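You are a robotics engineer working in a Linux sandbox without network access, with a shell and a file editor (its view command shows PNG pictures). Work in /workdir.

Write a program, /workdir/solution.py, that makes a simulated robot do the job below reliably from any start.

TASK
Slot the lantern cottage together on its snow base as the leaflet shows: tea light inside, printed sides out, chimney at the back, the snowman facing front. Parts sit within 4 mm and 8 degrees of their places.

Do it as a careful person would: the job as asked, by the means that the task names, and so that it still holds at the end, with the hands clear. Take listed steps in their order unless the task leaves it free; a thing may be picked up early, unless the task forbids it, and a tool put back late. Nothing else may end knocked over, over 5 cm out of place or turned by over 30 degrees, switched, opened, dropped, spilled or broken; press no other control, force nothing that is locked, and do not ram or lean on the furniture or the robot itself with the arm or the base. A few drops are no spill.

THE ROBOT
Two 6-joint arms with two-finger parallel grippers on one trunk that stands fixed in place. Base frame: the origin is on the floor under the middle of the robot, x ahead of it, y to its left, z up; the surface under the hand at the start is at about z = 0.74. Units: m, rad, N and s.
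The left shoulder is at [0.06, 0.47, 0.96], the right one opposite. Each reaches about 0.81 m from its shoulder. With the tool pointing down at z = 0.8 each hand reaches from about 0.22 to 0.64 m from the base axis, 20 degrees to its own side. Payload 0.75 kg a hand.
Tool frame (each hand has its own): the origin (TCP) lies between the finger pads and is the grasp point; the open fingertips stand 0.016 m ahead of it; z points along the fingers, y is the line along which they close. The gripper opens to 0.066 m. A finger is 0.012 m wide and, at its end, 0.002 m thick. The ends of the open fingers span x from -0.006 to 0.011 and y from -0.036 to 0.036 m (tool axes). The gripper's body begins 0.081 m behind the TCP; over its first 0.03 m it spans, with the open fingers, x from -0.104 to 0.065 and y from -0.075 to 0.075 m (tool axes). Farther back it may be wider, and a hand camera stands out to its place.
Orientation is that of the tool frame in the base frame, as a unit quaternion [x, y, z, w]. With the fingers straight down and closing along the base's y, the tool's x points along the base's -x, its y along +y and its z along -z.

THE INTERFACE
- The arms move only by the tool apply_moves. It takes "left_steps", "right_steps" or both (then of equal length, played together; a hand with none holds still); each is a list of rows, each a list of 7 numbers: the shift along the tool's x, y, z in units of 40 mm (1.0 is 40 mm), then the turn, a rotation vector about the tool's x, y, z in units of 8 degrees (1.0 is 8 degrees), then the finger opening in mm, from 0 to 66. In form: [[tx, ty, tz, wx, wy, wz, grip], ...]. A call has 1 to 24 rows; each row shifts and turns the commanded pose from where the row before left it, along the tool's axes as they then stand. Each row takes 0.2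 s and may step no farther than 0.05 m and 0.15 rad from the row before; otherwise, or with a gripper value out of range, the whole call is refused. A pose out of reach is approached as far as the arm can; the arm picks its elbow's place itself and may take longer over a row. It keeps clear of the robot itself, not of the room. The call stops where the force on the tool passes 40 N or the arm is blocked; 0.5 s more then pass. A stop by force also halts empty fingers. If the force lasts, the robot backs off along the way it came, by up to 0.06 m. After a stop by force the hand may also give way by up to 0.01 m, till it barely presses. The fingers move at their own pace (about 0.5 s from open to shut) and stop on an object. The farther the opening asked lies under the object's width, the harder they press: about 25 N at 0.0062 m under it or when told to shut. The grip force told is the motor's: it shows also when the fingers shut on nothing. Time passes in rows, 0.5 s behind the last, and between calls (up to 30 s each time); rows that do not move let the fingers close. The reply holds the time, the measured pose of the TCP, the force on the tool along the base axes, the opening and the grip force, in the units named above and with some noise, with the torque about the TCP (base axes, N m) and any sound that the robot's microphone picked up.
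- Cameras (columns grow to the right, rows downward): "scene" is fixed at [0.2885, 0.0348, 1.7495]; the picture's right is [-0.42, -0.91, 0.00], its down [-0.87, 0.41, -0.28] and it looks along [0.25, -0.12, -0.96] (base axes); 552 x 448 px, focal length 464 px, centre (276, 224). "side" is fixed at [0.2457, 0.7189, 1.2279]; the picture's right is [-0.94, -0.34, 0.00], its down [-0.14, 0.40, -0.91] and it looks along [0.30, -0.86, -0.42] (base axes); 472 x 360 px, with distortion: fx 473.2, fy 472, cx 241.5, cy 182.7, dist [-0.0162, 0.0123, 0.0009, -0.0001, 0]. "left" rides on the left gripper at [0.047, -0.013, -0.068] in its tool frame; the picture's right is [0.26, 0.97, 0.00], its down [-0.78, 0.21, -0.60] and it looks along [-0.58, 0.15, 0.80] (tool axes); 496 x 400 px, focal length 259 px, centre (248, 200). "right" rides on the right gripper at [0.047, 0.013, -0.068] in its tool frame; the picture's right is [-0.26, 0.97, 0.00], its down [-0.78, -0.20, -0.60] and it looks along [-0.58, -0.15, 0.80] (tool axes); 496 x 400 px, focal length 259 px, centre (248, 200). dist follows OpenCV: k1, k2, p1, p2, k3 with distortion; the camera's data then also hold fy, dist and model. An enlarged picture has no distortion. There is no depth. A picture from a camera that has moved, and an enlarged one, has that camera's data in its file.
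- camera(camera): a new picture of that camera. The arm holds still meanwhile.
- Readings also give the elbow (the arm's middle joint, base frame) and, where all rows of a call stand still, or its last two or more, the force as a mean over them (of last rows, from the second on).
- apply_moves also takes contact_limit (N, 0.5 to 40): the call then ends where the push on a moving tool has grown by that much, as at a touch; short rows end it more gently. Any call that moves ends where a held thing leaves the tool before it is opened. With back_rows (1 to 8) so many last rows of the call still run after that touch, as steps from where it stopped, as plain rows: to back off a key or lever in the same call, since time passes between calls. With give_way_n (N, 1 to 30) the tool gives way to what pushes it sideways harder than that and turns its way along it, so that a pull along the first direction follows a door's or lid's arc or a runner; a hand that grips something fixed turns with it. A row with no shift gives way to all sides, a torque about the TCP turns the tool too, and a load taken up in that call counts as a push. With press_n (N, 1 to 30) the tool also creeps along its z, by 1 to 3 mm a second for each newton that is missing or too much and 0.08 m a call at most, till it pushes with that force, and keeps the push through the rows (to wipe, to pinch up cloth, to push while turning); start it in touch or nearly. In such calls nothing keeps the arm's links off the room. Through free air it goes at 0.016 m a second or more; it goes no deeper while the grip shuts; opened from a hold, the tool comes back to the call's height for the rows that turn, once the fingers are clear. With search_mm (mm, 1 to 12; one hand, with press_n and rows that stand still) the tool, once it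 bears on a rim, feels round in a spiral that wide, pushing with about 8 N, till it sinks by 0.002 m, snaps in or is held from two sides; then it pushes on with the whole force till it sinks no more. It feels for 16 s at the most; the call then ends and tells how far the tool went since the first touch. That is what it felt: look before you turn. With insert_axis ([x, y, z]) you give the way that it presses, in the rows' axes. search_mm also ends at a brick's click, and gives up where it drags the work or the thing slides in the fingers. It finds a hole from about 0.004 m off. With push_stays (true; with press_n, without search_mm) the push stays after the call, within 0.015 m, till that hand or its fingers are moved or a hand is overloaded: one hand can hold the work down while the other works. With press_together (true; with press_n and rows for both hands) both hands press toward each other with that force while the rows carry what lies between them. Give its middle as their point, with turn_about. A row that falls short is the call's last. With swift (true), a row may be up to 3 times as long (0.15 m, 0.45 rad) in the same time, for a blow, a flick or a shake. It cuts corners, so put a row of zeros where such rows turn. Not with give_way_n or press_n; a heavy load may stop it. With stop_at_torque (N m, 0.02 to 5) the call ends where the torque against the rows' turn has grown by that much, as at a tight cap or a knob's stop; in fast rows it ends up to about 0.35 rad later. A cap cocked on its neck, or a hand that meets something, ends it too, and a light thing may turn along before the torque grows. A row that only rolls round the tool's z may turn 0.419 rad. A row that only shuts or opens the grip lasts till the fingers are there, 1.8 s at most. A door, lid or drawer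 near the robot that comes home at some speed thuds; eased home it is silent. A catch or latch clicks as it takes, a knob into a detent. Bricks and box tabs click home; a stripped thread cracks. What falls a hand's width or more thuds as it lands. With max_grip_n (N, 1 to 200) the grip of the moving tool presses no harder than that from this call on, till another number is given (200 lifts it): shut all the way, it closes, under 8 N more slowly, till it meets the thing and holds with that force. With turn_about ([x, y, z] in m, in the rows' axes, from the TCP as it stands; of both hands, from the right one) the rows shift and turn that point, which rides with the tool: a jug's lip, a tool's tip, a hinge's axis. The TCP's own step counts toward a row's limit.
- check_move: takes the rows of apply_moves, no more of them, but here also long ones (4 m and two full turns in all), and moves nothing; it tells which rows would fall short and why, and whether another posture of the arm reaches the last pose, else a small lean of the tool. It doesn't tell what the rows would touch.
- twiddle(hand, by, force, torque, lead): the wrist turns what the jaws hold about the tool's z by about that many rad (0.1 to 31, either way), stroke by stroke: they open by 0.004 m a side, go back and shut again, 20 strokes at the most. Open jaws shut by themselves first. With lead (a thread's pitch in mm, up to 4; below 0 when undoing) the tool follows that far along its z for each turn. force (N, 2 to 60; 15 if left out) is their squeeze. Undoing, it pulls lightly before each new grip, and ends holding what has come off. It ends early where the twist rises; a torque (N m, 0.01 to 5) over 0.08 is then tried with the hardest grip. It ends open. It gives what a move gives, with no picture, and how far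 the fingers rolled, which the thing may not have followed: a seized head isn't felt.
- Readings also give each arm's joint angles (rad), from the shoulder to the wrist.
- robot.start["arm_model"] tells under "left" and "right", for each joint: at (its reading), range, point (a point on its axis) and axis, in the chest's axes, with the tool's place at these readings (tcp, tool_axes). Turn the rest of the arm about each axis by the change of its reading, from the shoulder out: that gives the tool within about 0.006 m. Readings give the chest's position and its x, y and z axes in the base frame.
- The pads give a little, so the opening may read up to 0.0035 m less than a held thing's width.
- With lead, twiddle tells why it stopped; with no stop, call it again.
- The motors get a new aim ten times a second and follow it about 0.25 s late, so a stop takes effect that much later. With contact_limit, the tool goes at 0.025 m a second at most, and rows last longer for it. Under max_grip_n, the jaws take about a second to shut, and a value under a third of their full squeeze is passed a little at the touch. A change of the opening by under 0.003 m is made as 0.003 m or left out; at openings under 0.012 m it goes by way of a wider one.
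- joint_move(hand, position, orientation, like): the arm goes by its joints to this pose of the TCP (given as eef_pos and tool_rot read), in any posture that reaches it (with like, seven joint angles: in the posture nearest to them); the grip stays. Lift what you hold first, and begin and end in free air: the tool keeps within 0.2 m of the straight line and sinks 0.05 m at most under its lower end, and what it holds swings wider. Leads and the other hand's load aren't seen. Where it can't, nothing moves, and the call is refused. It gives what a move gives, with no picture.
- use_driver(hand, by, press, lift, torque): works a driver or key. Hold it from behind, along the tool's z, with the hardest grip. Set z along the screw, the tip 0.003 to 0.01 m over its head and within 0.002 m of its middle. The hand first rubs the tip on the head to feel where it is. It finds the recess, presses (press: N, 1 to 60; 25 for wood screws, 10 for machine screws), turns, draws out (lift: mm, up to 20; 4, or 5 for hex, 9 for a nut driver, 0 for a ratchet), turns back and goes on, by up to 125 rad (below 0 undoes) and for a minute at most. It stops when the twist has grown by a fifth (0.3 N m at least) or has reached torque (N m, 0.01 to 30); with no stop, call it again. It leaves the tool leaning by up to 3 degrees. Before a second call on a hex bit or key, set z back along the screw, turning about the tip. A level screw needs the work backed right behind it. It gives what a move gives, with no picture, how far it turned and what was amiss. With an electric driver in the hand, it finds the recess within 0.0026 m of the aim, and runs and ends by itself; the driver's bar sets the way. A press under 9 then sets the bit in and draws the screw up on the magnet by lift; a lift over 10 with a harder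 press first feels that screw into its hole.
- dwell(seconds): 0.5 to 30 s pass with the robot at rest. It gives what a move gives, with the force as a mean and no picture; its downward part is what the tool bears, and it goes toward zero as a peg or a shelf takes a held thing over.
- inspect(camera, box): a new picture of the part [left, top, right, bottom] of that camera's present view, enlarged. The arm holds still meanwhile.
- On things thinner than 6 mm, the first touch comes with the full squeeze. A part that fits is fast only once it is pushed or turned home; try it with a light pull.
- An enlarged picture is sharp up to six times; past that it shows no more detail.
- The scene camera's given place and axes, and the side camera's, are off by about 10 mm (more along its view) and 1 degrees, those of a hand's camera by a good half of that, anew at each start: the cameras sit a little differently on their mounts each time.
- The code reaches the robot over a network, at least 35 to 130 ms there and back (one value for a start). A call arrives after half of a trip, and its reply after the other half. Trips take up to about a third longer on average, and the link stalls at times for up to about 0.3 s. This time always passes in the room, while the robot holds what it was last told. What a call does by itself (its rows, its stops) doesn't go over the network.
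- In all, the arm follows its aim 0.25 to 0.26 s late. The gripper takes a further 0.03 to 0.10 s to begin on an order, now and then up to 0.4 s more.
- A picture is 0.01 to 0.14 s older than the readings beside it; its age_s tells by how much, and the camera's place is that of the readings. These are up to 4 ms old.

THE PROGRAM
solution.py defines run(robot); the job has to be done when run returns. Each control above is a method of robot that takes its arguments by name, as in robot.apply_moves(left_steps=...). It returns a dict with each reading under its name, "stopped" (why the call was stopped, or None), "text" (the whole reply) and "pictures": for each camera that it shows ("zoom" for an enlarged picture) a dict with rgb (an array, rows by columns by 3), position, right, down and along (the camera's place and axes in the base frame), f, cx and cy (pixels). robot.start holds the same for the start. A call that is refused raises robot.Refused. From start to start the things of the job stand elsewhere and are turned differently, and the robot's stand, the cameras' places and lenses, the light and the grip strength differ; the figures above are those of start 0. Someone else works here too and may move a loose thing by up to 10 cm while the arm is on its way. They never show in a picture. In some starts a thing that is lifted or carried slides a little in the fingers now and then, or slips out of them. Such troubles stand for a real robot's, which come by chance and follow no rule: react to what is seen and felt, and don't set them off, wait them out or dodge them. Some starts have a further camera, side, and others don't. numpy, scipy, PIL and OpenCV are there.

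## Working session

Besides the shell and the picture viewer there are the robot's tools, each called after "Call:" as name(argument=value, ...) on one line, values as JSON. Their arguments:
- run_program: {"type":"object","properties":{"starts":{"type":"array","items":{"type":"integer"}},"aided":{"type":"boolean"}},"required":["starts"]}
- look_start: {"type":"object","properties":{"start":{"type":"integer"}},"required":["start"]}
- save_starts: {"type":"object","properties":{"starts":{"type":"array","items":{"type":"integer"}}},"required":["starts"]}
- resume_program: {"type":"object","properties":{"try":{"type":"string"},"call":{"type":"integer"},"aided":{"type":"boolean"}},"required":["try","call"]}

Start 0 reads:
t: 0.0
left_eef_pos: [0.3279, 0.1296, 1.0037]
left_tool_rot: [0.002, 1.0, 0.006, -0.005]
left_contact_force: [-0.5, 0.1, 0.5]
left_torque: [-0.02, -0.03, -0.01]
left_opening: 0.0659
left_finger_force: 0.1
left_joint angles: [0.904, 0.272, 0.0, 1.398, 0.002, 1.489, 0.899]
left_elbow: [0.145, 0.362, 1.233]
right_eef_pos: [0.3612, -0.2093, 1.0474]
right_tool_rot: [-0.002, 1.0, -0.005, -0.006]
right_contact_force: [0.2, -0.4, 0.0]
right_torque: [0.03, -0.05, 0.01]
right_opening: 0.0659
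right_finger_force: 0.1
right_joint angles: [0.714, 0.143, 0.0, 1.433, 0.0, 1.583, 0.709]
right_elbow: [0.1371, -0.403, 1.2491]
chest position: [0.0001, -0.0001, 0.96]
chest axes: [[1.0, 0.0004, 0.0], [-0.0004, 1.0, 0.0], [0.0, 0.0, 1.0]]
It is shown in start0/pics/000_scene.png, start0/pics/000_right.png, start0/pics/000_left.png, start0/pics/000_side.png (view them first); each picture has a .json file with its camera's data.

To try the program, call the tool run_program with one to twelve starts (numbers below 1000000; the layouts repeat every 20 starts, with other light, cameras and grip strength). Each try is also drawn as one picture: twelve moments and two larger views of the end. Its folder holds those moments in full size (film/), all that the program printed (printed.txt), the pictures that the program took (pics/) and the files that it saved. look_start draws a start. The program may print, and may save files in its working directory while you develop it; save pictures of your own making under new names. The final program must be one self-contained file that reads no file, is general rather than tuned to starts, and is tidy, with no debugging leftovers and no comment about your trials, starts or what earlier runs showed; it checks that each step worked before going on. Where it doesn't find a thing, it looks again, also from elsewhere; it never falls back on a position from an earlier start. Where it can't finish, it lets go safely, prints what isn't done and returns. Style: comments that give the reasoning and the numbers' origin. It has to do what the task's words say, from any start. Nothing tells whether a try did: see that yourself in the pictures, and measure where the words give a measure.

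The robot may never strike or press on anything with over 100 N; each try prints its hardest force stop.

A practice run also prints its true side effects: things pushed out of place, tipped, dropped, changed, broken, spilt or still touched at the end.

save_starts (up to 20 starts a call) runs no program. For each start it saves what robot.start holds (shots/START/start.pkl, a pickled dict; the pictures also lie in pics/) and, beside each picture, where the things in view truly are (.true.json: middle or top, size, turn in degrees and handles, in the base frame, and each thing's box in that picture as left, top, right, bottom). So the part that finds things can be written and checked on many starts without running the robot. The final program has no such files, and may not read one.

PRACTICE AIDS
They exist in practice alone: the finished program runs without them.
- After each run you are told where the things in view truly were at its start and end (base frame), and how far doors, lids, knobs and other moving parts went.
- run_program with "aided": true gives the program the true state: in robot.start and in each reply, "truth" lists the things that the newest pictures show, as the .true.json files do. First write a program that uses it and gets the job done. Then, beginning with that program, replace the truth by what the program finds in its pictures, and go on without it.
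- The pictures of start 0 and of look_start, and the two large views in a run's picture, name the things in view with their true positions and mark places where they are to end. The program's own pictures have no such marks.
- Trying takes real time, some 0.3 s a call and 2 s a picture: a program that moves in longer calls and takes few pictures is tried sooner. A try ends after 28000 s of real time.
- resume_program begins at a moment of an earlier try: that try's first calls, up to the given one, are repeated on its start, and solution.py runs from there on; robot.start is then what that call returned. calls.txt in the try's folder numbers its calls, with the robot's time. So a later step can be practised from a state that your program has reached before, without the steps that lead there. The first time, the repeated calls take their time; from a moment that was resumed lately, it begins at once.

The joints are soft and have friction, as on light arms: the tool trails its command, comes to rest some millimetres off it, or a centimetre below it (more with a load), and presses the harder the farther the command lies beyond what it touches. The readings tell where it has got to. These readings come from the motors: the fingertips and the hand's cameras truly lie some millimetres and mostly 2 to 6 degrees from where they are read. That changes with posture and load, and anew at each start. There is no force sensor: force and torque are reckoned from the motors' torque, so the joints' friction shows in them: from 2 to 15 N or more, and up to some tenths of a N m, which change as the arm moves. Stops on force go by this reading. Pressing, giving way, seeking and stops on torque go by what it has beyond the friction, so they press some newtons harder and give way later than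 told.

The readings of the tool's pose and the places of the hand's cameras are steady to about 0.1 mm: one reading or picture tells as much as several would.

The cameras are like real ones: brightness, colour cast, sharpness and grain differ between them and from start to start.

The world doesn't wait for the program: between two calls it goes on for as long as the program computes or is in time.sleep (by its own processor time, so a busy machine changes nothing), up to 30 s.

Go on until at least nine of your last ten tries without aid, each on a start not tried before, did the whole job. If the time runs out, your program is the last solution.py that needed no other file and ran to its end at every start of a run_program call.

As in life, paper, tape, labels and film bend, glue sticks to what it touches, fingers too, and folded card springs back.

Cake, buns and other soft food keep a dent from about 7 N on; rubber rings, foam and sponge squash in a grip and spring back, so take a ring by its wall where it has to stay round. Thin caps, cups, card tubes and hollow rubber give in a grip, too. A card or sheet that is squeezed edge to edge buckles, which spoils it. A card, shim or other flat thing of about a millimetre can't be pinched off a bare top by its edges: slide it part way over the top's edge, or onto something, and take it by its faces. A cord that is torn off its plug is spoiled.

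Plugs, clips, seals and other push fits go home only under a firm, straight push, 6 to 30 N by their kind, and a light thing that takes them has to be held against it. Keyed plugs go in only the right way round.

```bash
cd /workdir; ls -laR . | head -50; for f in start0/pics/*.json; do echo $f; cat $f; echo; done; nproc; free -g; python3 -V; pip list 2>/dev/null
```

```text
.:
total 16
drwxr-xr-x  4 agent agent 4096 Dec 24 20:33 .
drwxr-xr-x 22 root  root  4096 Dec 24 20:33 ..
drwxr-xr-x  2 agent agent 4096 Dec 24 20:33 pics
drwxr-xr-x  3 agent agent 4096 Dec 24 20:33 start0

./pics:
total 8
drwxr-xr-x 2 agent agent 4096 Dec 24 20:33 .
drwxr-xr-x 4 agent agent 4096 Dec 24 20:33 ..

./start0:
total 12
drwxr-xr-x 3 agent agent 4096 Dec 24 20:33 .
drwxr-xr-x 4 agent agent 4096 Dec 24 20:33 ..
drwxr-xr-x 2 agent agent 4096 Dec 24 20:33 pics

./start0/pics:
total 1224
drwxr-xr-x 2 agent agent   4096 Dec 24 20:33 .
drwxr-xr-x 3 agent agent   4096 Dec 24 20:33 ..
-rw-r--r-- 1 agent agent    195 Jan  1  1970 000_left.json
-rw-r--r-- 1 agent agent 279622 Jan  1  1970 000_left.png
-rw-r--r-- 1 agent agent    198 Jan  1  1970 000_right.json
-rw-r--r-- 1 agent agent 270522 Jan  1  1970 000_right.png
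-rw-r--r-- 1 agent agent    199 Jan  1  1970 000_scene.json
-rw-r--r-- 1 agent agent 417491 Jan  1  1970 000_scene.png
-rw-r--r-- 1 agent agent    277 Jan  1  1970 000_side.json
-rw-r--r-- 1 agent agent 252009 Jan  1  1970 000_side.png
start0/pics/000_left.json
{"position": [0.2822, 0.116, 1.072], "right": [-0.2525, 0.9674, 0.0154], "down": [0.7821, 0.1947, 0.5919], "along": [0.5696, 0.1615, -0.8059], "f": 259.2, "cx": 248.0, "cy": 200.0, "age_s": 0.08}
start0/pics/000_right.json
{"position": [0.3141, -0.1963, 1.115], "right": [0.2525, 0.9675, -0.0114], "down": [0.7827, -0.1973, 0.5904], "along": [0.5689, -0.158, -0.807], "f": 259.2, "cx": 248.0, "cy": 200.0, "age_s": 0.063}
start0/pics/000_scene.json
{"position": [0.2885, 0.0348, 1.7495], "right": [-0.4246, -0.9054, 0.0], "down": [-0.8692, 0.4076, -0.2798], "along": [0.2533, -0.1188, -0.9601], "f": 464.1, "cx": 276.0, "cy": 224.0, "age_s": 0.075}
start0/pics/000_side.json
{"position": [0.2457, 0.7189, 1.2279], "right": [-0.9419, -0.3358, 0.0], "down": [-0.1408, 0.395, -0.9078], "along": [0.3048, -0.8551, -0.4194], "f": 473.2, "cx": 241.5, "cy": 182.7, "fy": 472.0, "dist": [-0.0162, 0.0123, 0.0009, -0.0001, 0], "model": "radial", "age_s": 0.091}
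2
               total        used        free      shared  buff/cache   available
Mem:               3           0           3           0           0           3
Swap:              0           0           0
Python 3.13.15
```

View /workdir/start0/pics/000_scene.png

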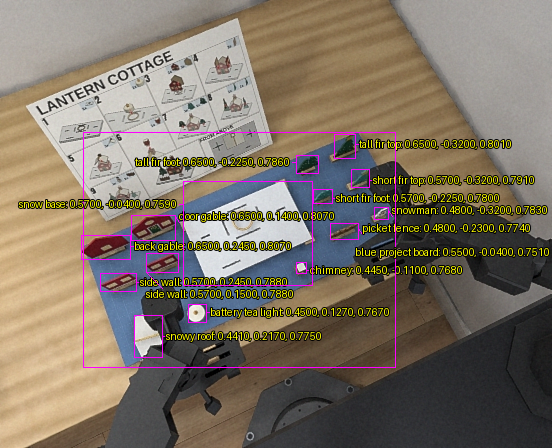

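View /workdir/start0/pics/000_right.png

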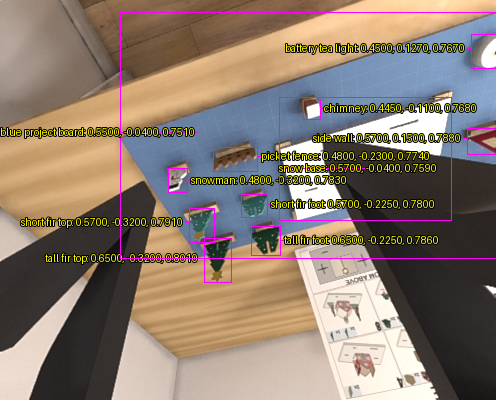

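View /workdir/start0/pics/000_left.png

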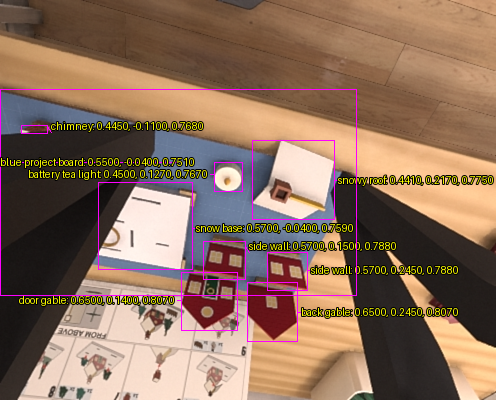

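View /workdir/start0/pics/000_side.png

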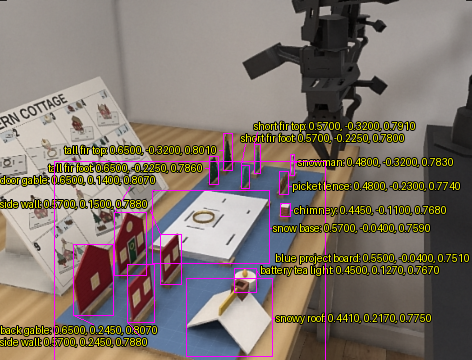

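Call:
save_starts(starts=[0,1,2,3,4,5,6,7,8,9,10,11,12,13,14,15,16,17,18,19])

```text
shots/0: start.pkl, pics/000_scene.true.json, pics/000_right.true.json, pics/000_left.true.json, pics/000_side.true.json
shots/1: start.pkl, pics/000_scene.true.json, pics/000_right.true.json, pics/000_left.true.json, pics/000_side.true.json
shots/2: start.pkl, pics/000_scene.true.json, pics/000_right.true.json, pics/000_left.true.json, pics/000_side.true.json
shots/3: start.pkl, pics/000_scene.true.json, pics/000_right.true.json, pics/000_left.true.json, pics/000_side.true.json
shots/4: start.pkl, pics/000_scene.true.json, pics/000_right.true.json, pics/000_left.true.json, pics/000_side.true.json
shots/5: start.pkl, pics/000_scene.true.json, pics/000_right.true.json, pics/000_left.true.json, pics/000_side.true.json
shots/6: start.pkl, pics/000_scene.true.json, pics/000_right.true.json, pics/000_left.true.json, pics/000_side.true.json
shots/7: start.pkl, pics/000_scene.true.json, pics/000_right.true.json, pics/000_left.true.json, pics/000_side.true.json
shots/8: start.pkl, pics/000_scene.true.json, pics/000_right.true.json, pics/000_left.true.json, pics/000_side.true.json
shots/9: start.pkl, pics/000_scene.true.json, pics/000_right.true.json, pics/000_left.true.json, pics/000_side.true.json
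shots/10: start.pkl, pics/000_scene.true.json, pics/000_right.true.json, pics/000_left.true.json, pics/000_side.true.json
shots/11: start.pkl, pics/000_scene.true.json, pics/000_right.true.json, pics/000_left.true.json, pics/000_side.true.json
shots/12: start.pkl, pics/000_scene.true.json, pics/000_right.true.json, pics/000_left.true.json, pics/000_side.true.json
shots/13: start.pkl, pics/000_scene.true.json, pics/000_right.true.json, pics/000_left.true.json, pics/000_side.true.json
shots/14: start.pkl, pics/000_scene.true.json, pics/000_right.true.json, pics/000_left.true.json, pics/000_side.true.json
shots/15: start.pkl, pics/000_scene.true.json, pics/000_right.true.json, pics/000_left.true.json, pics/000_side.true.json
shots/16: start.pkl, pics/000_scene.true.json, pics/000_right.true.json, pics/000_left.true.json, pics/000_side.true.json
shots/17: start.pkl, pics/000_scene.true.json, pics/000_right.true.json, pics/000_left.true.json, pics/000_side.true.json
shots/18: start.pkl, pics/000_scene.true.json, pics/000_right.true.json, pics/000_left.true.json, pics/000_side.true.json
shots/19: start.pkl, pics/000_scene.true.json, pics/000_right.true.json, pics/000_left.true.json, pics/000_side.true.json
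```

Call:
look_start(start=1)

```text
t: 0.0
left_eef_pos: [0.3381, 0.1007, 1.0388]
left_tool_rot: [0.004, 1.0, 0.006, -0.005]
left_contact_force: [0.0, 0.0, -0.6]
left_torque: [0.01, 0.0, -0.01]
left_opening: 0.066
left_finger_force: 0.0
left_joint angles: [0.925, 0.379, 0.0, 1.119, 0.002, 1.66, 0.918]
left_elbow: [0.1599, 0.3372, 1.2171]
right_eef_pos: [0.4026, -0.2958, 1.0283]
right_tool_rot: [-0.002, 1.0, -0.003, -0.007]
right_contact_force: [-1.1, 0.8, -0.5]
right_torque: [-0.01, 0.01, 0.0]
right_opening: 0.066
right_finger_force: 0.0
right_joint angles: [0.469, 0.098, 0.0, 1.557, 0.002, 1.503, 0.466]
right_elbow: [0.1389, -0.4301, 1.253]
chest position: [-0.0, -0.0, 0.96]
chest axes: [[1.0, 0.0, 0.0], [0.0, 1.0, 0.0], [0.0, 0.0, 1.0]]
pictures: runs/002_start1/pics/000_scene.png, runs/002_start1/pics/000_right.png, runs/002_start1/pics/000_left.png, runs/002_start1/pics/000_side.png
```

```bash
cd /workdir; ls -R shots/0 runs; cat shots/0/pics/000_scene.true.json; python3 -c "
import pickle
d=pickle.load(open('shots/0/start.pkl','rb'))
for k,v in d.items():
    if k=='pictures':
        for c,p in v.items(): print(c,{a:(b if a!='rgb' else b.shape) for a,b in p.items()})
    else: print(k,v)
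"; python3 -c "import numpy,scipy,cv2,PIL;print(numpy.__version__,scipy.__version__,cv2.__version__,PIL.__version__)"; python3 -c "import matplotlib"; python3 -c "import mujoco"; which gcc g++ cc
```

```text
runs:
002_start1

runs/002_start1:
pics

runs/002_start1/pics:
000_left.json
000_left.png
000_right.json
000_right.png
000_scene.json
000_scene.png
000_side.json
000_side.png

shots/0:
pics
start.pkl

shots/0/pics:
000_left.json
000_left.png
000_left.true.json
000_right.json
000_right.png
000_right.true.json
000_scene.json
000_scene.png
000_scene.true.json
000_side.json
000_side.png
000_side.true.json
{"time_s": 0.0, "things": [{"name": "back gable", "centre": [0.65, 0.245, 0.807], "size": [0.084, 0.003, 0.105], "yaw": -90.0, "tilt": 0, "foot_top_z": [0.754, 0.859], "box": [81, 235, 130, 259]}, {"name": "door gable", "centre": [0.65, 0.14, 0.807], "size": [0.084, 0.003, 0.105], "yaw": -90.0, "tilt": 0, "foot_top_z": [0.754, 0.859], "box": [131, 215, 175, 240]}, {"name": "side wall", "centre": [0.57, 0.245, 0.788], "size": [0.058, 0.003, 0.069], "yaw": -90.0, "tilt": 0, "foot_top_z": [0.754, 0.823], "box": [100, 273, 136, 291]}, {"name": "side wall", "centre": [0.57, 0.15, 0.788], "size": [0.058, 0.003, 0.069], "yaw": -90.0, "tilt": 0, "foot_top_z": [0.754, 0.823], "box": [146, 253, 178, 272]}, {"name": "tall fir foot", "centre": [0.65, -0.225, 0.786], "size": [0.054, 0.003, 0.064], "yaw": -90.0, "tilt": 0, "foot_top_z": [0.754, 0.818], "box": [296, 155, 318, 173]}, {"name": "tall fir top", "centre": [0.65, -0.32, 0.801], "size": [0.054, 0.003, 0.097], "yaw": -90.0, "tilt": 0, "foot_top_z": [0.753, 0.85], "box": [334, 134, 355, 158]}, {"name": "short fir foot", "centre": [0.57, -0.225, 0.78], "size": [0.046, 0.003, 0.052], "yaw": -90.0, "tilt": 0, "foot_top_z": [0.754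, 0.806], "box": [313, 189, 332, 203]}, {"name": "short fir top", "centre": [0.57, -0.32, 0.791], "size": [0.046, 0.003, 0.077], "yaw": -90.0, "tilt": 0, "foot_top_z": [0.753, 0.83], "box": [351, 169, 369, 187]}, {"name": "picket fence", "centre": [0.48, -0.23, 0.774], "size": [0.064, 0.003, 0.04], "yaw": -90.0, "tilt": 0, "foot_top_z": [0.754, 0.794], "box": [330, 223, 358, 239]}, {"name": "snowman", "centre": [0.48, -0.32, 0.783], "size": [0.03, 0.003, 0.058], "yaw": -90.0, "tilt": 0, "foot_top_z": [0.754, 0.812], "box": [374, 207, 388, 219]}, {"name": "battery tea light", "centre": [0.45, 0.127, 0.767], "size": [0.036, 0.036, 0.034], "yaw": 114.0, "tilt": 0, "foot_top_z": [0.75, 0.784], "box": [188, 304, 206, 322]}, {"name": "snowy roof", "centre": [0.441, 0.217, 0.775], "size": [0.1, 0.08, 0.06], "yaw": 172.0, "tilt": 6, "foot_top_z": [0.74, 0.81], "box": [134, 315, 162, 357]}, {"name": "chimney", "centre": [0.445, -0.11, 0.768], "size": [0.016, 0.016, 0.029], "yaw": -90.0, "tilt": 0, "foot_top_z": [0.754, 0.783], "box": [296, 262, 306, 273]}, {"name": "blue project board", "centre": [0.55, -0.04, 0.751], "size": [0.68, 0.28, 0.023], "yaw": -90.0, "tilt": 0, "foot_top_z": [0.74, 0.763], "box": [83, 132, 395, 367]}, {"name": "snow base", "centre": [0.57, -0.04, 0.759], "size": [0.244, 0.15, 0.018], "yaw": -90.0, "tilt": 0, "foot_top_z": [0.75, 0.768], "box": [183, 181, 312, 285]}]}stopped None
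text t: 0.0
left_eef_pos: [0.3279, 0.1296, 1.0037]
left_tool_rot: [0.002, 1.0, 0.006, -0.005]
left_contact_force: [-0.5, 0.1, 0.5]
left_torque: [-0.02, -0.03, -0.01]
left_opening: 0.0659
left_finger_force: 0.1
left_joint angles: [0.904, 0.272, 0.0, 1.398, 0.002, 1.489, 0.899]
left_elbow: [0.145, 0.362, 1.233]
right_eef_pos: [0.3612, -0.2093, 1.0474]
right_tool_rot: [-0.002, 1.0, -0.005, -0.006]
right_contact_force: [0.2, -0.4, 0.0]
right_torque: [0.03, -0.05, 0.01]
right_opening: 0.0659
right_finger_force: 0.1
right_joint angles: [0.714, 0.143, 0.0, 1.433, 0.0, 1.583, 0.709]
right_elbow: [0.1371, -0.403, 1.2491]
chest position: [0.0001, -0.0001, 0.96]
chest axes: [[1.0, 0.0004, 0.0], [-0.0004, 1.0, 0.0], [0.0, 0.0, 1.0]]
t 0.0
left_eef_pos [0.3279, 0.1296, 1.0037]
left_tool_rot [0.002, 1.0, 0.006, -0.005]
left_contact_force [-0.5, 0.1, 0.5]
left_torque [-0.02, -0.03, -0.01]
left_opening 0.0659
left_finger_force 0.1
left_joint angles [0.904, 0.272, 0.0, 1.398, 0.002, 1.489, 0.899]
left_elbow [0.145, 0.362, 1.233]
right_eef_pos [0.3612, -0.2093, 1.0474]
right_tool_rot [-0.002, 1.0, -0.005, -0.006]
right_contact_force [0.2, -0.4, 0.0]
right_torque [0.03, -0.05, 0.01]
right_opening 0.0659
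right_finger_force 0.1
right_joint angles [0.714, 0.143, 0.0, 1.433, 0.0, 1.583, 0.709]
right_elbow [0.1371, -0.403, 1.2491]
chest position [0.0001, -0.0001, 0.96]
chest axes [[1.0, 0.0004, 0.0], [-0.0004, 1.0, 0.0], [0.0, 0.0, 1.0]]
scene {'position': array([0.2885, 0.0348, 1.7495]), 'right': array([-0.4246, -0.9054,  0.    ]), 'down': array([-0.8692,  0.4076, -0.2798]), 'along': array([ 0.2533, -0.1188, -0.9601]), 'f': 464.1, 'cx': 276.0, 'cy': 224.0, 'age_s': 0.075, 'rgb': (448, 552, 3)}
right {'position': array([ 0.3141, -0.1963,  1.115 ]), 'right': array([ 0.2525,  0.9675, -0.0114]), 'down': array([ 0.7827, -0.1973,  0.5904]), 'along': array([ 0.5689, -0.158 , -0.807 ]), 'f': 259.2, 'cx': 248.0, 'cy': 200.0, 'age_s': 0.063, 'rgb': (400, 496, 3)}
left {'position': array([0.2822, 0.116 , 1.072 ]), 'right': array([-0.2525,  0.9674,  0.0154]), 'down': array([0.7821, 0.1947, 0.5919]), 'along': array([ 0.5696,  0.1615, -0.8059]), 'f': 259.2, 'cx': 248.0, 'cy': 200.0, 'age_s': 0.08, 'rgb': (400, 496, 3)}
side {'position': array([0.2457, 0.7189, 1.2279]), 'right': array([-0.9419, -0.3358,  0.    ]), 'down': array([-0.1408,  0.395 , -0.9078]), 'along': array([ 0.3048, -0.8551, -0.4194]), 'f': 473.2, 'cx': 241.5, 'cy': 182.7, 'fy': 472.0, 'dist': array([-0.0162,  0.0123,  0.0009, -0.0001,  0.    ]), 'model': 'radial', 'age_s': 0.091, 'rgb': (360, 472, 3)}
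arm_model {'left': {'at': [0.90321, 0.27192, 0.0, 1.39766, 0.00227, 1.48842, 0.89867], 'range': [[-3.05433, 3.05433], [-1.81514, 1.22173], [0.0, 0.0], [0.03491, 3.10669], [-3.05433, 3.05433], [-1.8326, 2.19911], [-3.05433, 3.05433]], 'point': [[0.06, 0.47, -0.048], [0.06, 0.47, 0.0], [0.06, 0.47, 0.0], [0.1454, 0.3617, 0.273], [0.2686, 0.2054, 0.2533], [0.3302, 0.1272, 0.2434], [0.329, 0.1284, 0.1387]], 'axis': [[0.0, 0.0, -1.0], [0.7853, 0.6191, 0.0], [0.0, 0.0, 0.0], [0.7853, 0.6191, 0.0], [-0.616, 0.7815, 0.0986], [0.7852, 0.6192, -0.0022], [0.0118, -0.0115, 0.9999]], 'slides': [False, False, False, False, False, False, False], 'tcp': [0.3279, 0.1295, 0.0437], 'tool_axes': [[-0.9999, 0.0035, 0.0111], [0.0037, 0.9999, 0.0114], [-0.011, 0.0115, -0.9999]]}, 'right': {'at': [0.71367, 0.14242, 0.0, 1.43292, -0.00017, 1.58319, 0.70948], 'range': [[-3.05433, 3.05433], [-1.81514, 1.22173], [0.0, 0.0], [0.03491, 3.10669], [-3.05433, 3.05433], [-1.8326, 2.19911], [-3.05433, 3.05433]], 'point': [[0.06, -0.47, -0.0481], [0.06, -0.47, 0.0], [0.06, -0.47, 0.0], [0.1367, -0.4035, 0.2885], [0.2879, -0.2726, 0.2876], [0.3635, -0.2072, 0.2872], [0.3622, -0.2083, 0.1825]], 'axis': [[0.0, 0.0, 1.0], [-0.6547, 0.7559, 0.0], [0.0, 0.0, 0.0], [-0.6547, 0.7559, 0.0], [0.7559, 0.6546, -0.0044], [-0.6547, 0.7559, -0.0001], [-0.0127, -0.0111, -0.9999]], 'slides': [False, False, False, False, False, False, False], 'tcp': [0.3611, -0.2094, 0.0875], 'tool_axes': [[-0.9999, -0.0034, 0.0119], [-0.0036, 0.9999, -0.0111], [-0.0119, -0.0111, -0.9999]]}}
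2.3.5 1.16.1 4.12.0 12.3.0Traceback (most recent call last):
  File "<string>", line 1, in <module>
    import matplotlib
ModuleNotFoundError: No module named 'matplotlib'
which: no gcc in (/usr/local/sbin:/usr/local/bin:/usr/sbin:/usr/bin:/sbin:/bin)
which: no g++ in (/usr/local/sbin:/usr/local/bin:/usr/sbin:/usr/bin:/sbin:/bin)
which: no cc in (/usr/local/sbin:/usr/local/bin:/usr/sbin:/usr/bin:/sbin:/bin)
```

View /workdir/runs/002_start1/pics/000_scene.png

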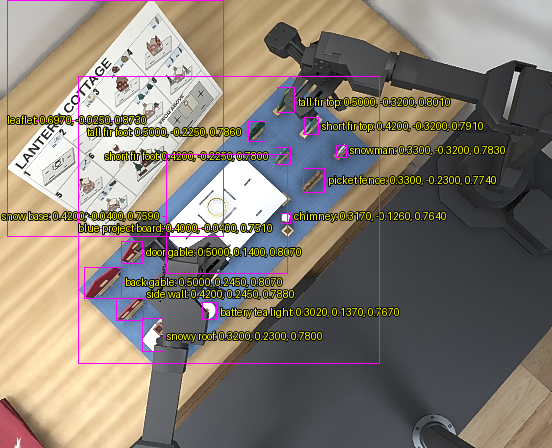

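```bash
cd /workdir; cat > /tmp/t.py <<'E'
import json,glob,pickle,numpy as np
for s in range(20):
    th={}
    for c in ['scene','left','right','side']:
        try: d=json.load(open(f'shots/{s}/pics/000_{c}.true.json'))
        except: continue
        for t in d['things']:
            th[(t['name'],tuple(t['centre']))]=t
    st=pickle.load(open(f'shots/{s}/start.pkl','rb'))
    print('==',s,list(st['pictures']),st['left_eef_pos'],st['right_eef_pos'],st['chest position'],st['arm_model']['left']['point'][1], st['pictures']['scene']['position'],st['pictures']['scene']['f'],st['pictures']['left']['f'])
    if s<3:
        for k,t in sorted(th.items()): print('  ',t['name'],t['centre'],t['size'],t['yaw'],t['tilt'])
    else:
        print('  ',' | '.join(f"{t['name'][:12]} {t['centre'][0]:.3f},{t['centre'][1]:.3f},{t['centre'][2]:.3f},{t['yaw']:.0f}" for k,t in sorted(th.items()) if t['name'] in ('snow base','blue project board','snowy roof','chimney','battery tea light','door gable','snowman')))
E
python3 /tmp/t.py
```

```text
== 0 ['scene', 'right', 'left', 'side'] [0.3279, 0.1296, 1.0037] [0.3612, -0.2093, 1.0474] [0.0001, -0.0001, 0.96] [0.06, 0.47, 0.0] [0.2885 0.0348 1.7495] 464.1 259.2
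   back gable [0.65, 0.245, 0.807] [0.084, 0.003, 0.105] -90.0 0
   battery tea light [0.45, 0.127, 0.767] [0.036, 0.036, 0.034] 114.0 0
   blue project board [0.55, -0.04, 0.751] [0.68, 0.28, 0.023] -90.0 0
   chimney [0.445, -0.11, 0.768] [0.016, 0.016, 0.029] -90.0 0
   door gable [0.65, 0.14, 0.807] [0.084, 0.003, 0.105] -90.0 0
   picket fence [0.48, -0.23, 0.774] [0.064, 0.003, 0.04] -90.0 0
   short fir foot [0.57, -0.225, 0.78] [0.046, 0.003, 0.052] -90.0 0
   short fir top [0.57, -0.32, 0.791] [0.046, 0.003, 0.077] -90.0 0
   side wall [0.57, 0.15, 0.788] [0.058, 0.003, 0.069] -90.0 0
   side wall [0.57, 0.245, 0.788] [0.058, 0.003, 0.069] -90.0 0
   snow base [0.57, -0.04, 0.759] [0.244, 0.15, 0.018] -90.0 0
   snowman [0.48, -0.32, 0.783] [0.03, 0.003, 0.058] -90.0 0
   snowy roof [0.441, 0.217, 0.775] [0.1, 0.08, 0.06] 172.0 6
   tall fir foot [0.65, -0.225, 0.786] [0.054, 0.003, 0.064] -90.0 0
   tall fir top [0.65, -0.32, 0.801] [0.054, 0.003, 0.097] -90.0 0
== 1 ['scene', 'right', 'left', 'side'] [0.3381, 0.1007, 1.0388] [0.4026, -0.2958, 1.0283] [-0.0, -0.0, 0.96] [0.06, 0.47, 0.0] [0.2091 0.052  2.1313] 615.4 259.2
   back gable [0.5, 0.245, 0.807] [0.084, 0.003, 0.105] -90.0 0
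   battery tea light [0.302, 0.137, 0.767] [0.036, 0.036, 0.034] -130.0 0
   blue project board [0.4, -0.04, 0.751] [0.68, 0.28, 0.023] -90.0 0
   chimney [0.317, -0.126, 0.764] [0.016, 0.016, 0.029] 28.0 0
   door gable [0.5, 0.14, 0.807] [0.084, 0.003, 0.105] -90.0 0
   leaflet [0.697, -0.025, 0.873] [0.42, 0.193, 0.265] -84.0 0
   picket fence [0.33, -0.23, 0.774] [0.064, 0.003, 0.04] -90.0 0
   short fir foot [0.42, -0.225, 0.78] [0.046, 0.003, 0.052] -90.0 0
   short fir top [0.42, -0.32, 0.791] [0.046, 0.003, 0.077] -90.0 0
   side wall [0.42, 0.15, 0.788] [0.058, 0.003, 0.069] -90.0 0
   side wall [0.42, 0.245, 0.788] [0.058, 0.003, 0.069] -90.0 0
   snow base [0.42, -0.04, 0.759] [0.244, 0.15, 0.018] -90.0 0
   snowman [0.33, -0.32, 0.783] [0.03, 0.003, 0.058] -90.0 0
   snowy roof [0.32, 0.23, 0.78] [0.1, 0.08, 0.06] -90.0 0
   tall fir foot [0.5, -0.225, 0.786] [0.054, 0.003, 0.064] -90.0 0
   tall fir top [0.5, -0.32, 0.801] [0.054, 0.003, 0.097] -90.0 0
== 2 ['scene', 'right', 'left', 'side'] [0.2862, 0.0337, 1.0491] [0.354, -0.2961, 1.0476] [0.0001, 0.0001, 0.96] [0.06, 0.47, 0.0] [ 0.4549 -0.0438  1.743 ] 435.2 259.2
   back gable [0.55, 0.195, 0.807] [0.084, 0.003, 0.105] -90.0 0
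   battery tea light [0.365, 0.075, 0.767] [0.036, 0.036, 0.034] 90.0 0
   blue project board [0.45, -0.09, 0.751] [0.68, 0.28, 0.023] -90.0 0
   chimney [0.29, -0.15, 0.754] [0.016, 0.016, 0.029] 92.0 180
   door gable [0.55, 0.09, 0.807] [0.084, 0.003, 0.105] -90.0 0
   picket fence [0.38, -0.28, 0.774] [0.064, 0.003, 0.04] -90.0 0
   short fir foot [0.47, -0.275, 0.78] [0.046, 0.003, 0.052] -90.0 0
   short fir top [0.47, -0.37, 0.791] [0.046, 0.003, 0.077] -90.0 0
   side wall [0.47, 0.1, 0.788] [0.058, 0.003, 0.069] -90.0 0
   side wall [0.47, 0.195, 0.788] [0.058, 0.003, 0.069] -90.0 0
   snow base [0.47, -0.09, 0.759] [0.244, 0.15, 0.018] -90.0 0
   snowman [0.38, -0.37, 0.783] [0.03, 0.003, 0.058] -90.0 0
   snowy roof [0.37, 0.18, 0.78] [0.1, 0.08, 0.06] -90.0 0
   tall fir foot [0.55, -0.275, 0.786] [0.054, 0.003, 0.064] -90.0 0
   tall fir top [0.55, -0.37, 0.801] [0.054, 0.003, 0.097] -90.0 0
== 3 ['scene', 'right', 'left', 'side'] [0.3334, 0.115, 0.9924] [0.3566, -0.2172, 1.0708] [-0.0, -0.0001, 0.9601] [0.06, 0.47, 0.0] [ 0.5641 -0.0092  1.7379] 492.8 259.2
   battery tea  0.413,0.140,0.767,-139 | blue project 0.500,-0.040,0.751,-90 | chimney 0.395,-0.110,0.768,-90 | door gable 0.600,0.140,0.807,-90 | snow base 0.520,-0.040,0.759,-90 | snowman 0.430,-0.320,0.783,-90 | snowy roof 0.349,0.234,0.778,99
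== 4 ['scene', 'right', 'left', 'side'] [0.2761, 0.0847, 1.0603] [0.2972, -0.1906, 1.0887] [0.0, -0.0, 0.96] [0.06, 0.47, 0.0] [-0.1241  0.0053  1.4859] 253.7 259.2
   battery tea  0.365,0.125,0.767,90 | blue project 0.450,-0.040,0.751,-90 | chimney 0.345,-0.110,0.768,-90 | door gable 0.550,0.140,0.807,-90 | snow base 0.470,-0.040,0.759,-90 | snowman 0.380,-0.320,0.783,-90 | snowy roof 0.322,0.227,0.775,-30
== 5 ['scene', 'right', 'left', 'side'] [0.3315, 0.1208, 1.0473] [0.3555, -0.2185, 1.0597] [0.0002, -0.0, 0.9603] [0.06, 0.47, 0.0] [0.5387 0.3089 2.0415] 594.3 259.2
   battery tea  0.365,0.125,0.767,90 | blue project 0.450,-0.040,0.751,-90 | chimney 0.345,-0.110,0.768,-90 | door gable 0.550,0.140,0.807,-90 | snow base 0.470,-0.040,0.759,-90 | snowman 0.380,-0.320,0.783,-90 | snowy roof 0.361,0.226,0.780,-112
== 6 ['scene', 'right', 'left', 'side'] [0.3395, 0.0946, 1.0097] [0.3944, -0.2744, 1.018] [0.0001, 0.0001, 0.9599] [0.06, 0.47, 0.0] [0.2342 0.2422 1.7118] 515.3 259.2
   battery tea  0.365,0.125,0.767,90 | blue project 0.450,-0.040,0.751,-90 | chimney 0.345,-0.110,0.768,-90 | door gable 0.550,0.140,0.807,-90 | snow base 0.470,-0.040,0.759,-90 | snowman 0.380,-0.320,0.783,-90 | snowy roof 0.400,0.237,0.780,-105
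== 7 ['scene', 'right', 'left', 'side'] [0.3511, 0.0169, 0.9602] [0.3653, -0.3344, 1.0307] [0.0001, 0.0, 0.9601] [0.06, 0.47, 0.0] [0.2199 0.1234 1.7066] 478.8 259.2
   battery tea  0.415,0.025,0.767,90 | blue project 0.500,-0.140,0.751,-90 | chimney 0.395,-0.210,0.768,-90 | door gable 0.600,0.040,0.807,-90 | snow base 0.520,-0.140,0.759,-90 | snowman 0.430,-0.420,0.783,-90 | snowy roof 0.353,0.120,0.775,2
== 8 ['scene', 'right', 'left', 'side'] [0.3341, 0.1149, 1.0382] [0.3625, -0.2059, 0.9998] [0.0001, -0.0001, 0.9601] [0.06, 0.47, 0.0] [ 0.5989 -0.2006  1.7033] 538.3 259.2
   battery tea  0.383,0.122,0.767,-103 | blue project 0.450,-0.040,0.751,-90 | chimney 0.345,-0.110,0.768,-90 | door gable 0.550,0.140,0.807,-90 | snow base 0.470,-0.040,0.759,-90 | snowman 0.380,-0.320,0.783,-90 | snowy roof 0.370,0.230,0.780,-90
== 9 ['scene', 'right', 'left', 'side'] [0.3332, 0.117, 1.0171] [0.3816, -0.2526, 1.0189] [0.0001, -0.0002, 0.9601] [0.06, 0.47, 0.0] [ 0.5238 -0.011   1.7501] 539.1 259.2
   battery tea  0.392,0.129,0.767,154 | blue project 0.450,-0.040,0.751,-90 | chimney 0.343,-0.137,0.764,144 | door gable 0.550,0.140,0.807,-90 | snow base 0.470,-0.040,0.759,-90 | snowman 0.380,-0.320,0.783,-90 | snowy roof 0.370,0.230,0.780,-90
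== 10 ['scene', 'right', 'left', 'side'] [0.3473, 0.0564, 0.9606] [0.4017, -0.406, 1.086] [-0.0, -0.0, 0.9601] [0.06, 0.47, 0.0] [0.2235 0.1379 1.7042] 462.5 259.2
   battery tea  0.365,0.025,0.767,90 | blue project 0.450,-0.140,0.751,-90 | chimney 0.345,-0.210,0.768,-90 | door gable 0.550,0.040,0.807,-90 | snow base 0.470,-0.140,0.759,-90 | snowman 0.380,-0.420,0.783,-90 | snowy roof 0.322,0.128,0.780,-131
== 11 ['scene', 'right', 'left', 'side'] [0.2788, 0.0754, 1.0545] [0.262, -0.1215, 1.0691] [-0.0, 0.0, 0.9598] [0.06, 0.47, 0.0] [ 0.5561 -0.2107  1.7274] 444.0 259.2
   battery tea  0.365,0.125,0.767,90 | blue project 0.450,-0.040,0.751,-90 | chimney 0.336,-0.148,0.758,-176 | door gable 0.550,0.140,0.807,-90 | snow base 0.470,-0.040,0.759,-90 | snowman 0.380,-0.320,0.783,-90 | snowy roof 0.370,0.230,0.780,-90
== 12 ['scene', 'right', 'left', 'side'] [0.3299, 0.1247, 0.9913] [0.3068, -0.1752, 1.0576] [-0.0001, -0.0, 0.9599] [0.06, 0.47, 0.0] [0.4049 0.2402 1.7112] 450.8 259.2
   battery tea  0.365,0.125,0.767,90 | blue project 0.450,-0.040,0.751,-90 | chimney 0.345,-0.110,0.768,-90 | door gable 0.550,0.140,0.807,-90 | snow base 0.470,-0.040,0.759,-90 | snowman 0.380,-0.320,0.783,-90 | snowy roof 0.325,0.234,0.775,-156
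== 13 ['scene', 'right', 'left', 'side'] [0.3298, 0.1236, 0.9955] [0.407, -0.2267, 1.015] [0.0001, 0.0001, 0.9599] [0.06, 0.47, 0.0] [0.5791 0.0152 2.1279] 615.4 259.2
   battery tea  0.415,0.125,0.767,90 | blue project 0.500,-0.040,0.751,-90 | chimney 0.395,-0.110,0.768,-90 | door gable 0.600,0.140,0.807,-90 | snow base 0.520,-0.040,0.759,-90 | snowman 0.430,-0.320,0.783,-90 | snowy roof 0.420,0.230,0.780,-90
== 14 ['scene', 'right', 'left', 'side'] [0.2799, 0.0704, 1.0556] [0.3997, -0.3265, 1.0593] [-0.0, 0.0, 0.96] [0.06, 0.47, 0.0] [0.1956 0.1927 1.6952] 466.7 259.2
   battery tea  0.373,0.086,0.767,-86 | blue project 0.450,-0.090,0.751,-90 | chimney 0.345,-0.160,0.768,-90 | door gable 0.550,0.090,0.807,-90 | snow base 0.470,-0.090,0.759,-90 | snowman 0.380,-0.370,0.783,-90 | snowy roof 0.316,0.187,0.775,160
== 15 ['scene', 'right', 'left', 'side'] [0.3383, 0.1004, 0.9845] [0.3639, -0.2036, 0.9986] [-0.0001, -0.0, 0.9598] [0.06, 0.47, 0.0] [ 0.1643 -0.1915  1.7143] 454.5 259.2
   battery tea  0.415,0.075,0.767,90 | blue project 0.500,-0.090,0.751,-90 | chimney 0.395,-0.160,0.768,-90 | door gable 0.600,0.090,0.807,-90 | snow base 0.520,-0.090,0.759,-90 | snowman 0.430,-0.370,0.783,-90 | snowy roof 0.382,0.186,0.775,-172
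== 16 ['scene', 'right', 'left', 'side'] [0.3461, 0.0656, 0.9946] [0.3307, -0.2558, 1.0705] [-0.0, -0.0001, 0.9602] [0.06, 0.47, 0.0] [ 0.6611 -0.1426  1.7015] 506.5 259.2
   battery tea  0.365,0.075,0.767,90 | blue project 0.450,-0.090,0.751,-90 | chimney 0.345,-0.160,0.768,-90 | door gable 0.550,0.090,0.807,-90 | snow base 0.470,-0.090,0.759,-90 | snowman 0.380,-0.370,0.783,-90 | snowy roof 0.317,-0.034,0.780,73
== 17 ['scene', 'right', 'left', 'side'] [0.3473, 0.6924, 1.0589] [0.3199, -0.1496, 1.0271] [0.0002, 0.0002, 0.9599] [0.06, 0.47, 0.0] [0.269  0.4702 1.8523] 599.7 259.2
   battery tea  0.465,0.125,0.767,90 | blue project 0.550,-0.040,0.751,-90 | chimney 0.445,-0.110,0.768,-90 | door gable 0.650,0.140,0.807,-90 | snowman 0.480,-0.320,0.783,-90 | snowy roof 0.417,0.224,0.775,-4
== 18 ['scene', 'right', 'left', 'side'] [0.3321, 0.12, 1.0038] [0.306, -0.1762, 1.0654] [0.0001, 0.0001, 0.9601] [0.06, 0.47, 0.0] [0.2608 0.1706 1.7301] 475.8 259.2
   battery tea  0.409,0.131,0.767,-119 | blue project 0.500,-0.040,0.751,-90 | chimney 0.348,-0.126,0.752,-14 | door gable 0.600,0.140,0.807,-90 | snow base 0.520,-0.040,0.759,-90 | snowman 0.430,-0.320,0.783,-90 | snowy roof 0.420,0.230,0.780,-90
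== 19 ['scene', 'right', 'left', 'side'] [0.3496, 0.042, 1.0071] [0.4031, -0.3369, 1.0818] [0.0002, -0.0, 0.9598] [0.06, 0.47, 0.0] [0.2043 0.2031 1.6877] 468.5 259.2
   battery tea  0.315,0.075,0.767,90 | blue project 0.400,-0.090,0.751,-90 | chimney 0.295,-0.160,0.768,-90 | door gable 0.500,0.090,0.807,-90 | snow base 0.420,-0.090,0.759,-90 | snowman 0.330,-0.370,0.783,-90 | snowy roof 0.352,0.191,0.780,107
```

```bash
cd /workdir; cat > solution.py <<'E'
import numpy as np, pickle
from PIL import Image
def run(robot):
    print(robot.start.keys())
    print([m for m in dir(robot) if not m.startswith('__')])
    boxes=[[20,10,280,225],[25,60,115,150],[95,40,185,130],[165,20,255,110],[45,120,140,215],[115,100,205,190],[185,85,275,175],[175,170,325,295],[75,205,190,300],[280,125,400,245],[120,290,220,370]]
    for i,b in enumerate(boxes):
        r=robot.inspect(camera='scene',box=b)
        p=r['pictures']['zoom']
        print(i,p['rgb'].shape,p['f'],p['cx'],p['cy'],r['t'])
    print(r['text'])
    print(r.keys())
E
```

```text
(no output)
```

Call:
run_program(starts=[0], aided=true)

```text
start 0: the program crashed; ended at 0 s after 1 calls; force stops 0; side effects: none; picture: runs/003_start0/film.png
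truly, at the start (base frame, m): back gable middle [0.65, 0.245, 0.807], turned -90.0 degrees; door gable middle [0.65, 0.14, 0.807], turned -90.0 degrees; side wall middle [0.57, 0.245, 0.788], turned -90.0 degrees; side wall middle [0.57, 0.15, 0.788], turned -90.0 degrees; tall fir foot middle [0.65, -0.225, 0.786], turned -90.0 degrees; tall fir top middle [0.65, -0.32, 0.801], turned -90.0 degrees; short fir foot middle [0.57, -0.225, 0.78], turned -90.0 degrees; short fir top middle [0.57, -0.32, 0.791], turned -90.0 degrees; picket fence middle [0.48, -0.23, 0.774], turned -90.0 degrees; snowman middle [0.48, -0.32, 0.783], turned -90.0 degrees; battery tea light middle [0.45, 0.127, 0.767], turned 114.0 degrees; snowy roof middle [0.441, 0.217, 0.775], turned 172.0 degrees; chimney middle [0.445, -0.11, 0.768], turned -90.0 degrees; blue project board middle [0.55, -0.04, 0.751], turned -90.0 degrees; snow base middle [0.57, -0.04, 0.759], turned -90.0 degrees
truly, at the end (base frame, m): back gable middle [0.65, 0.245, 0.807], turned -90.0 degrees; door gable middle [0.65, 0.14, 0.807], turned -90.0 degrees; side wall middle [0.57, 0.245, 0.788], turned -90.0 degrees; side wall middle [0.57, 0.15, 0.788], turned -90.0 degrees; tall fir foot middle [0.65, -0.225, 0.786], turned -90.0 degrees; tall fir top middle [0.65, -0.32, 0.801], turned -90.0 degrees; short fir foot middle [0.57, -0.225, 0.78], turned -90.0 degrees; short fir top middle [0.57, -0.32, 0.791], turned -90.0 degrees; picket fence middle [0.48, -0.23, 0.774], turned -90.0 degrees; snowman middle [0.48, -0.32, 0.783], turned -90.0 degrees; battery tea light middle [0.45, 0.127, 0.767], turned 114.0 degrees; snowy roof middle [0.441, 0.217, 0.775], turned 172.0 degrees; chimney middle [0.445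, -0.11, 0.768], turned -90.0 degrees; blue project board middle [0.55, -0.04, 0.751], turned -90.0 degrees; snow base middle [0.57, -0.04, 0.759], turned -90.0 degrees
dict_keys(['stopped', 'text', 't', 'left_eef_pos', 'left_tool_rot', 'left_contact_force', 'left_torque', 'left_opening', 'left_finger_force', 'left_joint angles', 'left_elbow', 'right_eef_pos', 'right_tool_rot', 'right_contact_force', 'right_torque', 'right_opening', 'right_finger_force', 'right_joint angles', 'right_elbow', 'chest position', 'chest axes', 'truth', 'pictures', 'arm_model'])
['Refused', '_answer', '_n', 'start']
Traceback (most recent call last):
  File "solution.py", line 10, in run
    print(i,p['rgb'].shape,p['f'],p['cx'],p['cy'],r['t'])
                                                  ~^^^^^
KeyError: 't'
```

```bash
cd /workdir; cat > solution.py <<'E'
import numpy as np, pickle
from PIL import Image
def run(robot):
    boxes=[[20,10,280,225],[25,60,115,150],[95,40,185,130],[165,20,255,110],[45,120,140,215],[115,100,205,190],[185,85,275,175],[175,170,325,295],[75,205,190,300],[280,125,400,245],[120,290,220,370]]
    for i,b in enumerate(boxes):
        r=robot.inspect(camera='scene',box=b)
        p=r['pictures']['zoom']
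        print(i,p['rgb'].shape,p['f'],p['cx'],p['cy'])
    print(r['text'])
    print(r.keys(), p.keys())
    print(r['truth'])
E
```

```text
(no output)
```

Call:
run_program(starts=[0], aided=true)

```text
start 0: the program ran to its end; ended at 1 s after 11 calls; force stops 0; side effects: none; picture: runs/004_start0/film.png
truly, at the start (base frame, m): back gable middle [0.65, 0.245, 0.807], turned -90.0 degrees; door gable middle [0.65, 0.14, 0.807], turned -90.0 degrees; side wall middle [0.57, 0.245, 0.788], turned -90.0 degrees; side wall middle [0.57, 0.15, 0.788], turned -90.0 degrees; tall fir foot middle [0.65, -0.225, 0.786], turned -90.0 degrees; tall fir top middle [0.65, -0.32, 0.801], turned -90.0 degrees; short fir foot middle [0.57, -0.225, 0.78], turned -90.0 degrees; short fir top middle [0.57, -0.32, 0.791], turned -90.0 degrees; picket fence middle [0.48, -0.23, 0.774], turned -90.0 degrees; snowman middle [0.48, -0.32, 0.783], turned -90.0 degrees; battery tea light middle [0.45, 0.127, 0.767], turned 114.0 degrees; snowy roof middle [0.441, 0.217, 0.775], turned 172.0 degrees; chimney middle [0.445, -0.11, 0.768], turned -90.0 degrees; blue project board middle [0.55, -0.04, 0.751], turned -90.0 degrees; snow base middle [0.57, -0.04, 0.759], turned -90.0 degrees
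truly, at the end (base frame, m): back gable middle [0.65, 0.245, 0.807], turned -90.0 degrees; door gable middle [0.65, 0.14, 0.807], turned -90.0 degrees; side wall middle [0.57, 0.245, 0.788], turned -90.0 degrees; side wall middle [0.57, 0.15, 0.788], turned -90.0 degrees; tall fir foot middle [0.65, -0.225, 0.786], turned -90.0 degrees; tall fir top middle [0.65, -0.32, 0.801], turned -90.0 degrees; short fir foot middle [0.57, -0.225, 0.78], turned -90.0 degrees; short fir top middle [0.57, -0.32, 0.791], turned -90.0 degrees; picket fence middle [0.48, -0.23, 0.774], turned -90.0 degrees; snowman middle [0.48, -0.32, 0.783], turned -90.0 degrees; battery tea light middle [0.45, 0.127, 0.767], turned 114.0 degrees; snowy roof middle [0.441, 0.217, 0.775], turned 172.0 degrees; chimney middle [0.445, -0.11, 0.768], turned -90.0 degrees; blue project board middle [0.55, -0.04, 0.751], turned -90.0 degrees; snow base middle [0.57, -0.04, 0.759], turned -90.0 degrees
, 552, 3) 1663.2 369.2 193.5
8 (448, 552, 3) 2188.4 952.7 89.6
9 (448, 552, 3) 1732.5 37.1 369.6
10 (448, 552, 3) 2561.6 861.1 -361.1
5.52 times; it has an f, cx and cy of its own
dict_keys(['stopped', 'text', '5.52 times; it has an f, cx and cy of its own', 'truth', 'pictures']) dict_keys(['position', 'right', 'down', 'along', 'f', 'cx', 'cy', 'age_s', 'rgb'])
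[{'name': 'back gable', 'centre': [0.65, 0.245, 0.807], 'size': [0.084, 0.003, 0.105], 'yaw': -90.0, 'tilt': 0, 'foot_top_z': [0.754, 0.859]}, {'name': 'door gable', 'centre': [0.65, 0.14, 0.807], 'size': [0.084, 0.003, 0.105], 'yaw': -90.0, 'tilt': 0, 'foot_top_z': [0.754, 0.859]}, {'name': 'side wall', 'centre': [0.57, 0.245, 0.788], 'size': [0.058, 0.003, 0.069], 'yaw': -90.0, 'tilt': 0, 'foot_top_z': [0.754, 0.823]}, {'name': 'side wall', 'centre': [0.57, 0.15, 0.788], 'size': [0.058, 0.003, 0.069], 'yaw': -90.0, 'tilt': 0, 'foot_top_z': [0.754, 0.823]}, {'name': 'tall fir foot', 'centre': [0.65, -0.225, 0.786], 'size': [0.054, 0.003, 0.064], 'yaw': -90.0, 'tilt': 0, 'foot_top_z': [0.754, 0.818]}, {'name': 'tall fir top', 'centre': [0.65, -0.32, 0.801], 'size': [0.054, 0.003, 0.097], 'yaw': -90.0, 'tilt': 0, 'foot_top_z': [0.753, 0.85]}, {'name': 'short fir foot', 'centre': [0.57, -0.225, 0.78], 'size': [0.046, 0.003, 0.052], 'yaw': -90.0, 'tilt': 0, 'foot_top_z': [0.754, 0.806]}, {'name': 'short fir top', 'centre': [0.57, -0.32, 0.791], 'size': [0.046, 0.003, 0.077], 'yaw': -90.0, 'tilt': 0, 'foot_top_z': [0.753, 0.83]}, {'name': 'picket fence', 'centre': [0.48, -0.23, 0.774], 'size': [0.064, 0.003, 0.04], 'yaw': -90.0, 'tilt': 0, 'foot_top_z': [0.754, 0.794]}, {'name': 'snowman', 'centre': [0.48, -0.32, 0.783], 'size': [0.03, 0.003, 0.058], 'yaw': -90.0, 'tilt': 0, 'foot_top_z': [0.754, 0.812]}, {'name': 'battery tea light', 'centre': [0.45, 0.127, 0.767], 'size': [0.036, 0.036, 0.034], 'yaw': 114.0, 'tilt': 0, 'foot_top_z': [0.75, 0.784]}, {'name': 'snowy roof', 'centre': [0.441, 0.217, 0.775], 'size': [0.1, 0.08, 0.06], 'yaw': 172.0, 'tilt': 6, 'foot_top_z': [0.74, 0.81]}, {'name': 'chimney', 'centre': [0.445, -0.11, 0.768], 'size': [0.016, 0.016, 0.029], 'yaw':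 -90.0, 'tilt': 0, 'foot_top_z': [0.754, 0.783]}, {'name': 'blue project board', 'centre': [0.55, -0.04, 0.751], 'size': [0.68, 0.28, 0.023], 'yaw': -90.0, 'tilt': 0, 'foot_top_z': [0.74, 0.763]}, {'name': 'snow base', 'centre': [0.57, -0.04, 0.759], 'size': [0.244, 0.15, 0.018], 'yaw': -90.0, 'tilt': 0, 'foot_top_z': [0.75, 0.768]}]
```

```bash
cd /workdir; ls runs/004_start0 runs/004_start0/pics; cat runs/004_start0/calls.txt | head -3; python3 -c "
from PIL import Image
import glob
fs=sorted(glob.glob('runs/004_start0/pics/*zoom.png'))
def mont(fs,n,out):
    ims=[Image.open(f) for f in fs]; w,h=ims[0].size
    M=Image.new('RGB',(w*n,h*((len(ims)+n-1)//n)))
    for i,im in enumerate(ims): M.paste(im,(i%n*w,i//n*h))
    M.save(out)
mont(fs[1:7],3,'/tmp/a.png'); mont(fs[7:11],2,'/tmp/b.png')
"
```

```text
runs/004_start0:
calls.txt
film
film.png
pics
printed.txt
solution.py

runs/004_start0/pics:
000_left.json
000_left.png
000_right.json
000_right.png
000_scene.json
000_scene.png
000_side.json
000_side.png
001_zoom.json
001_zoom.png
002_zoom.json
002_zoom.png
003_zoom.json
003_zoom.png
004_zoom.json
004_zoom.png
005_zoom.json
005_zoom.png
006_zoom.json
006_zoom.png
007_zoom.json
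007_zoom.png
008_zoom.json
008_zoom.png
009_zoom.json
009_zoom.png
010_zoom.json
010_zoom.png
011_zoom.json
011_zoom.png
1 0.1 s inspect
2 0.1 s inspect
3 0.2 s inspect
```

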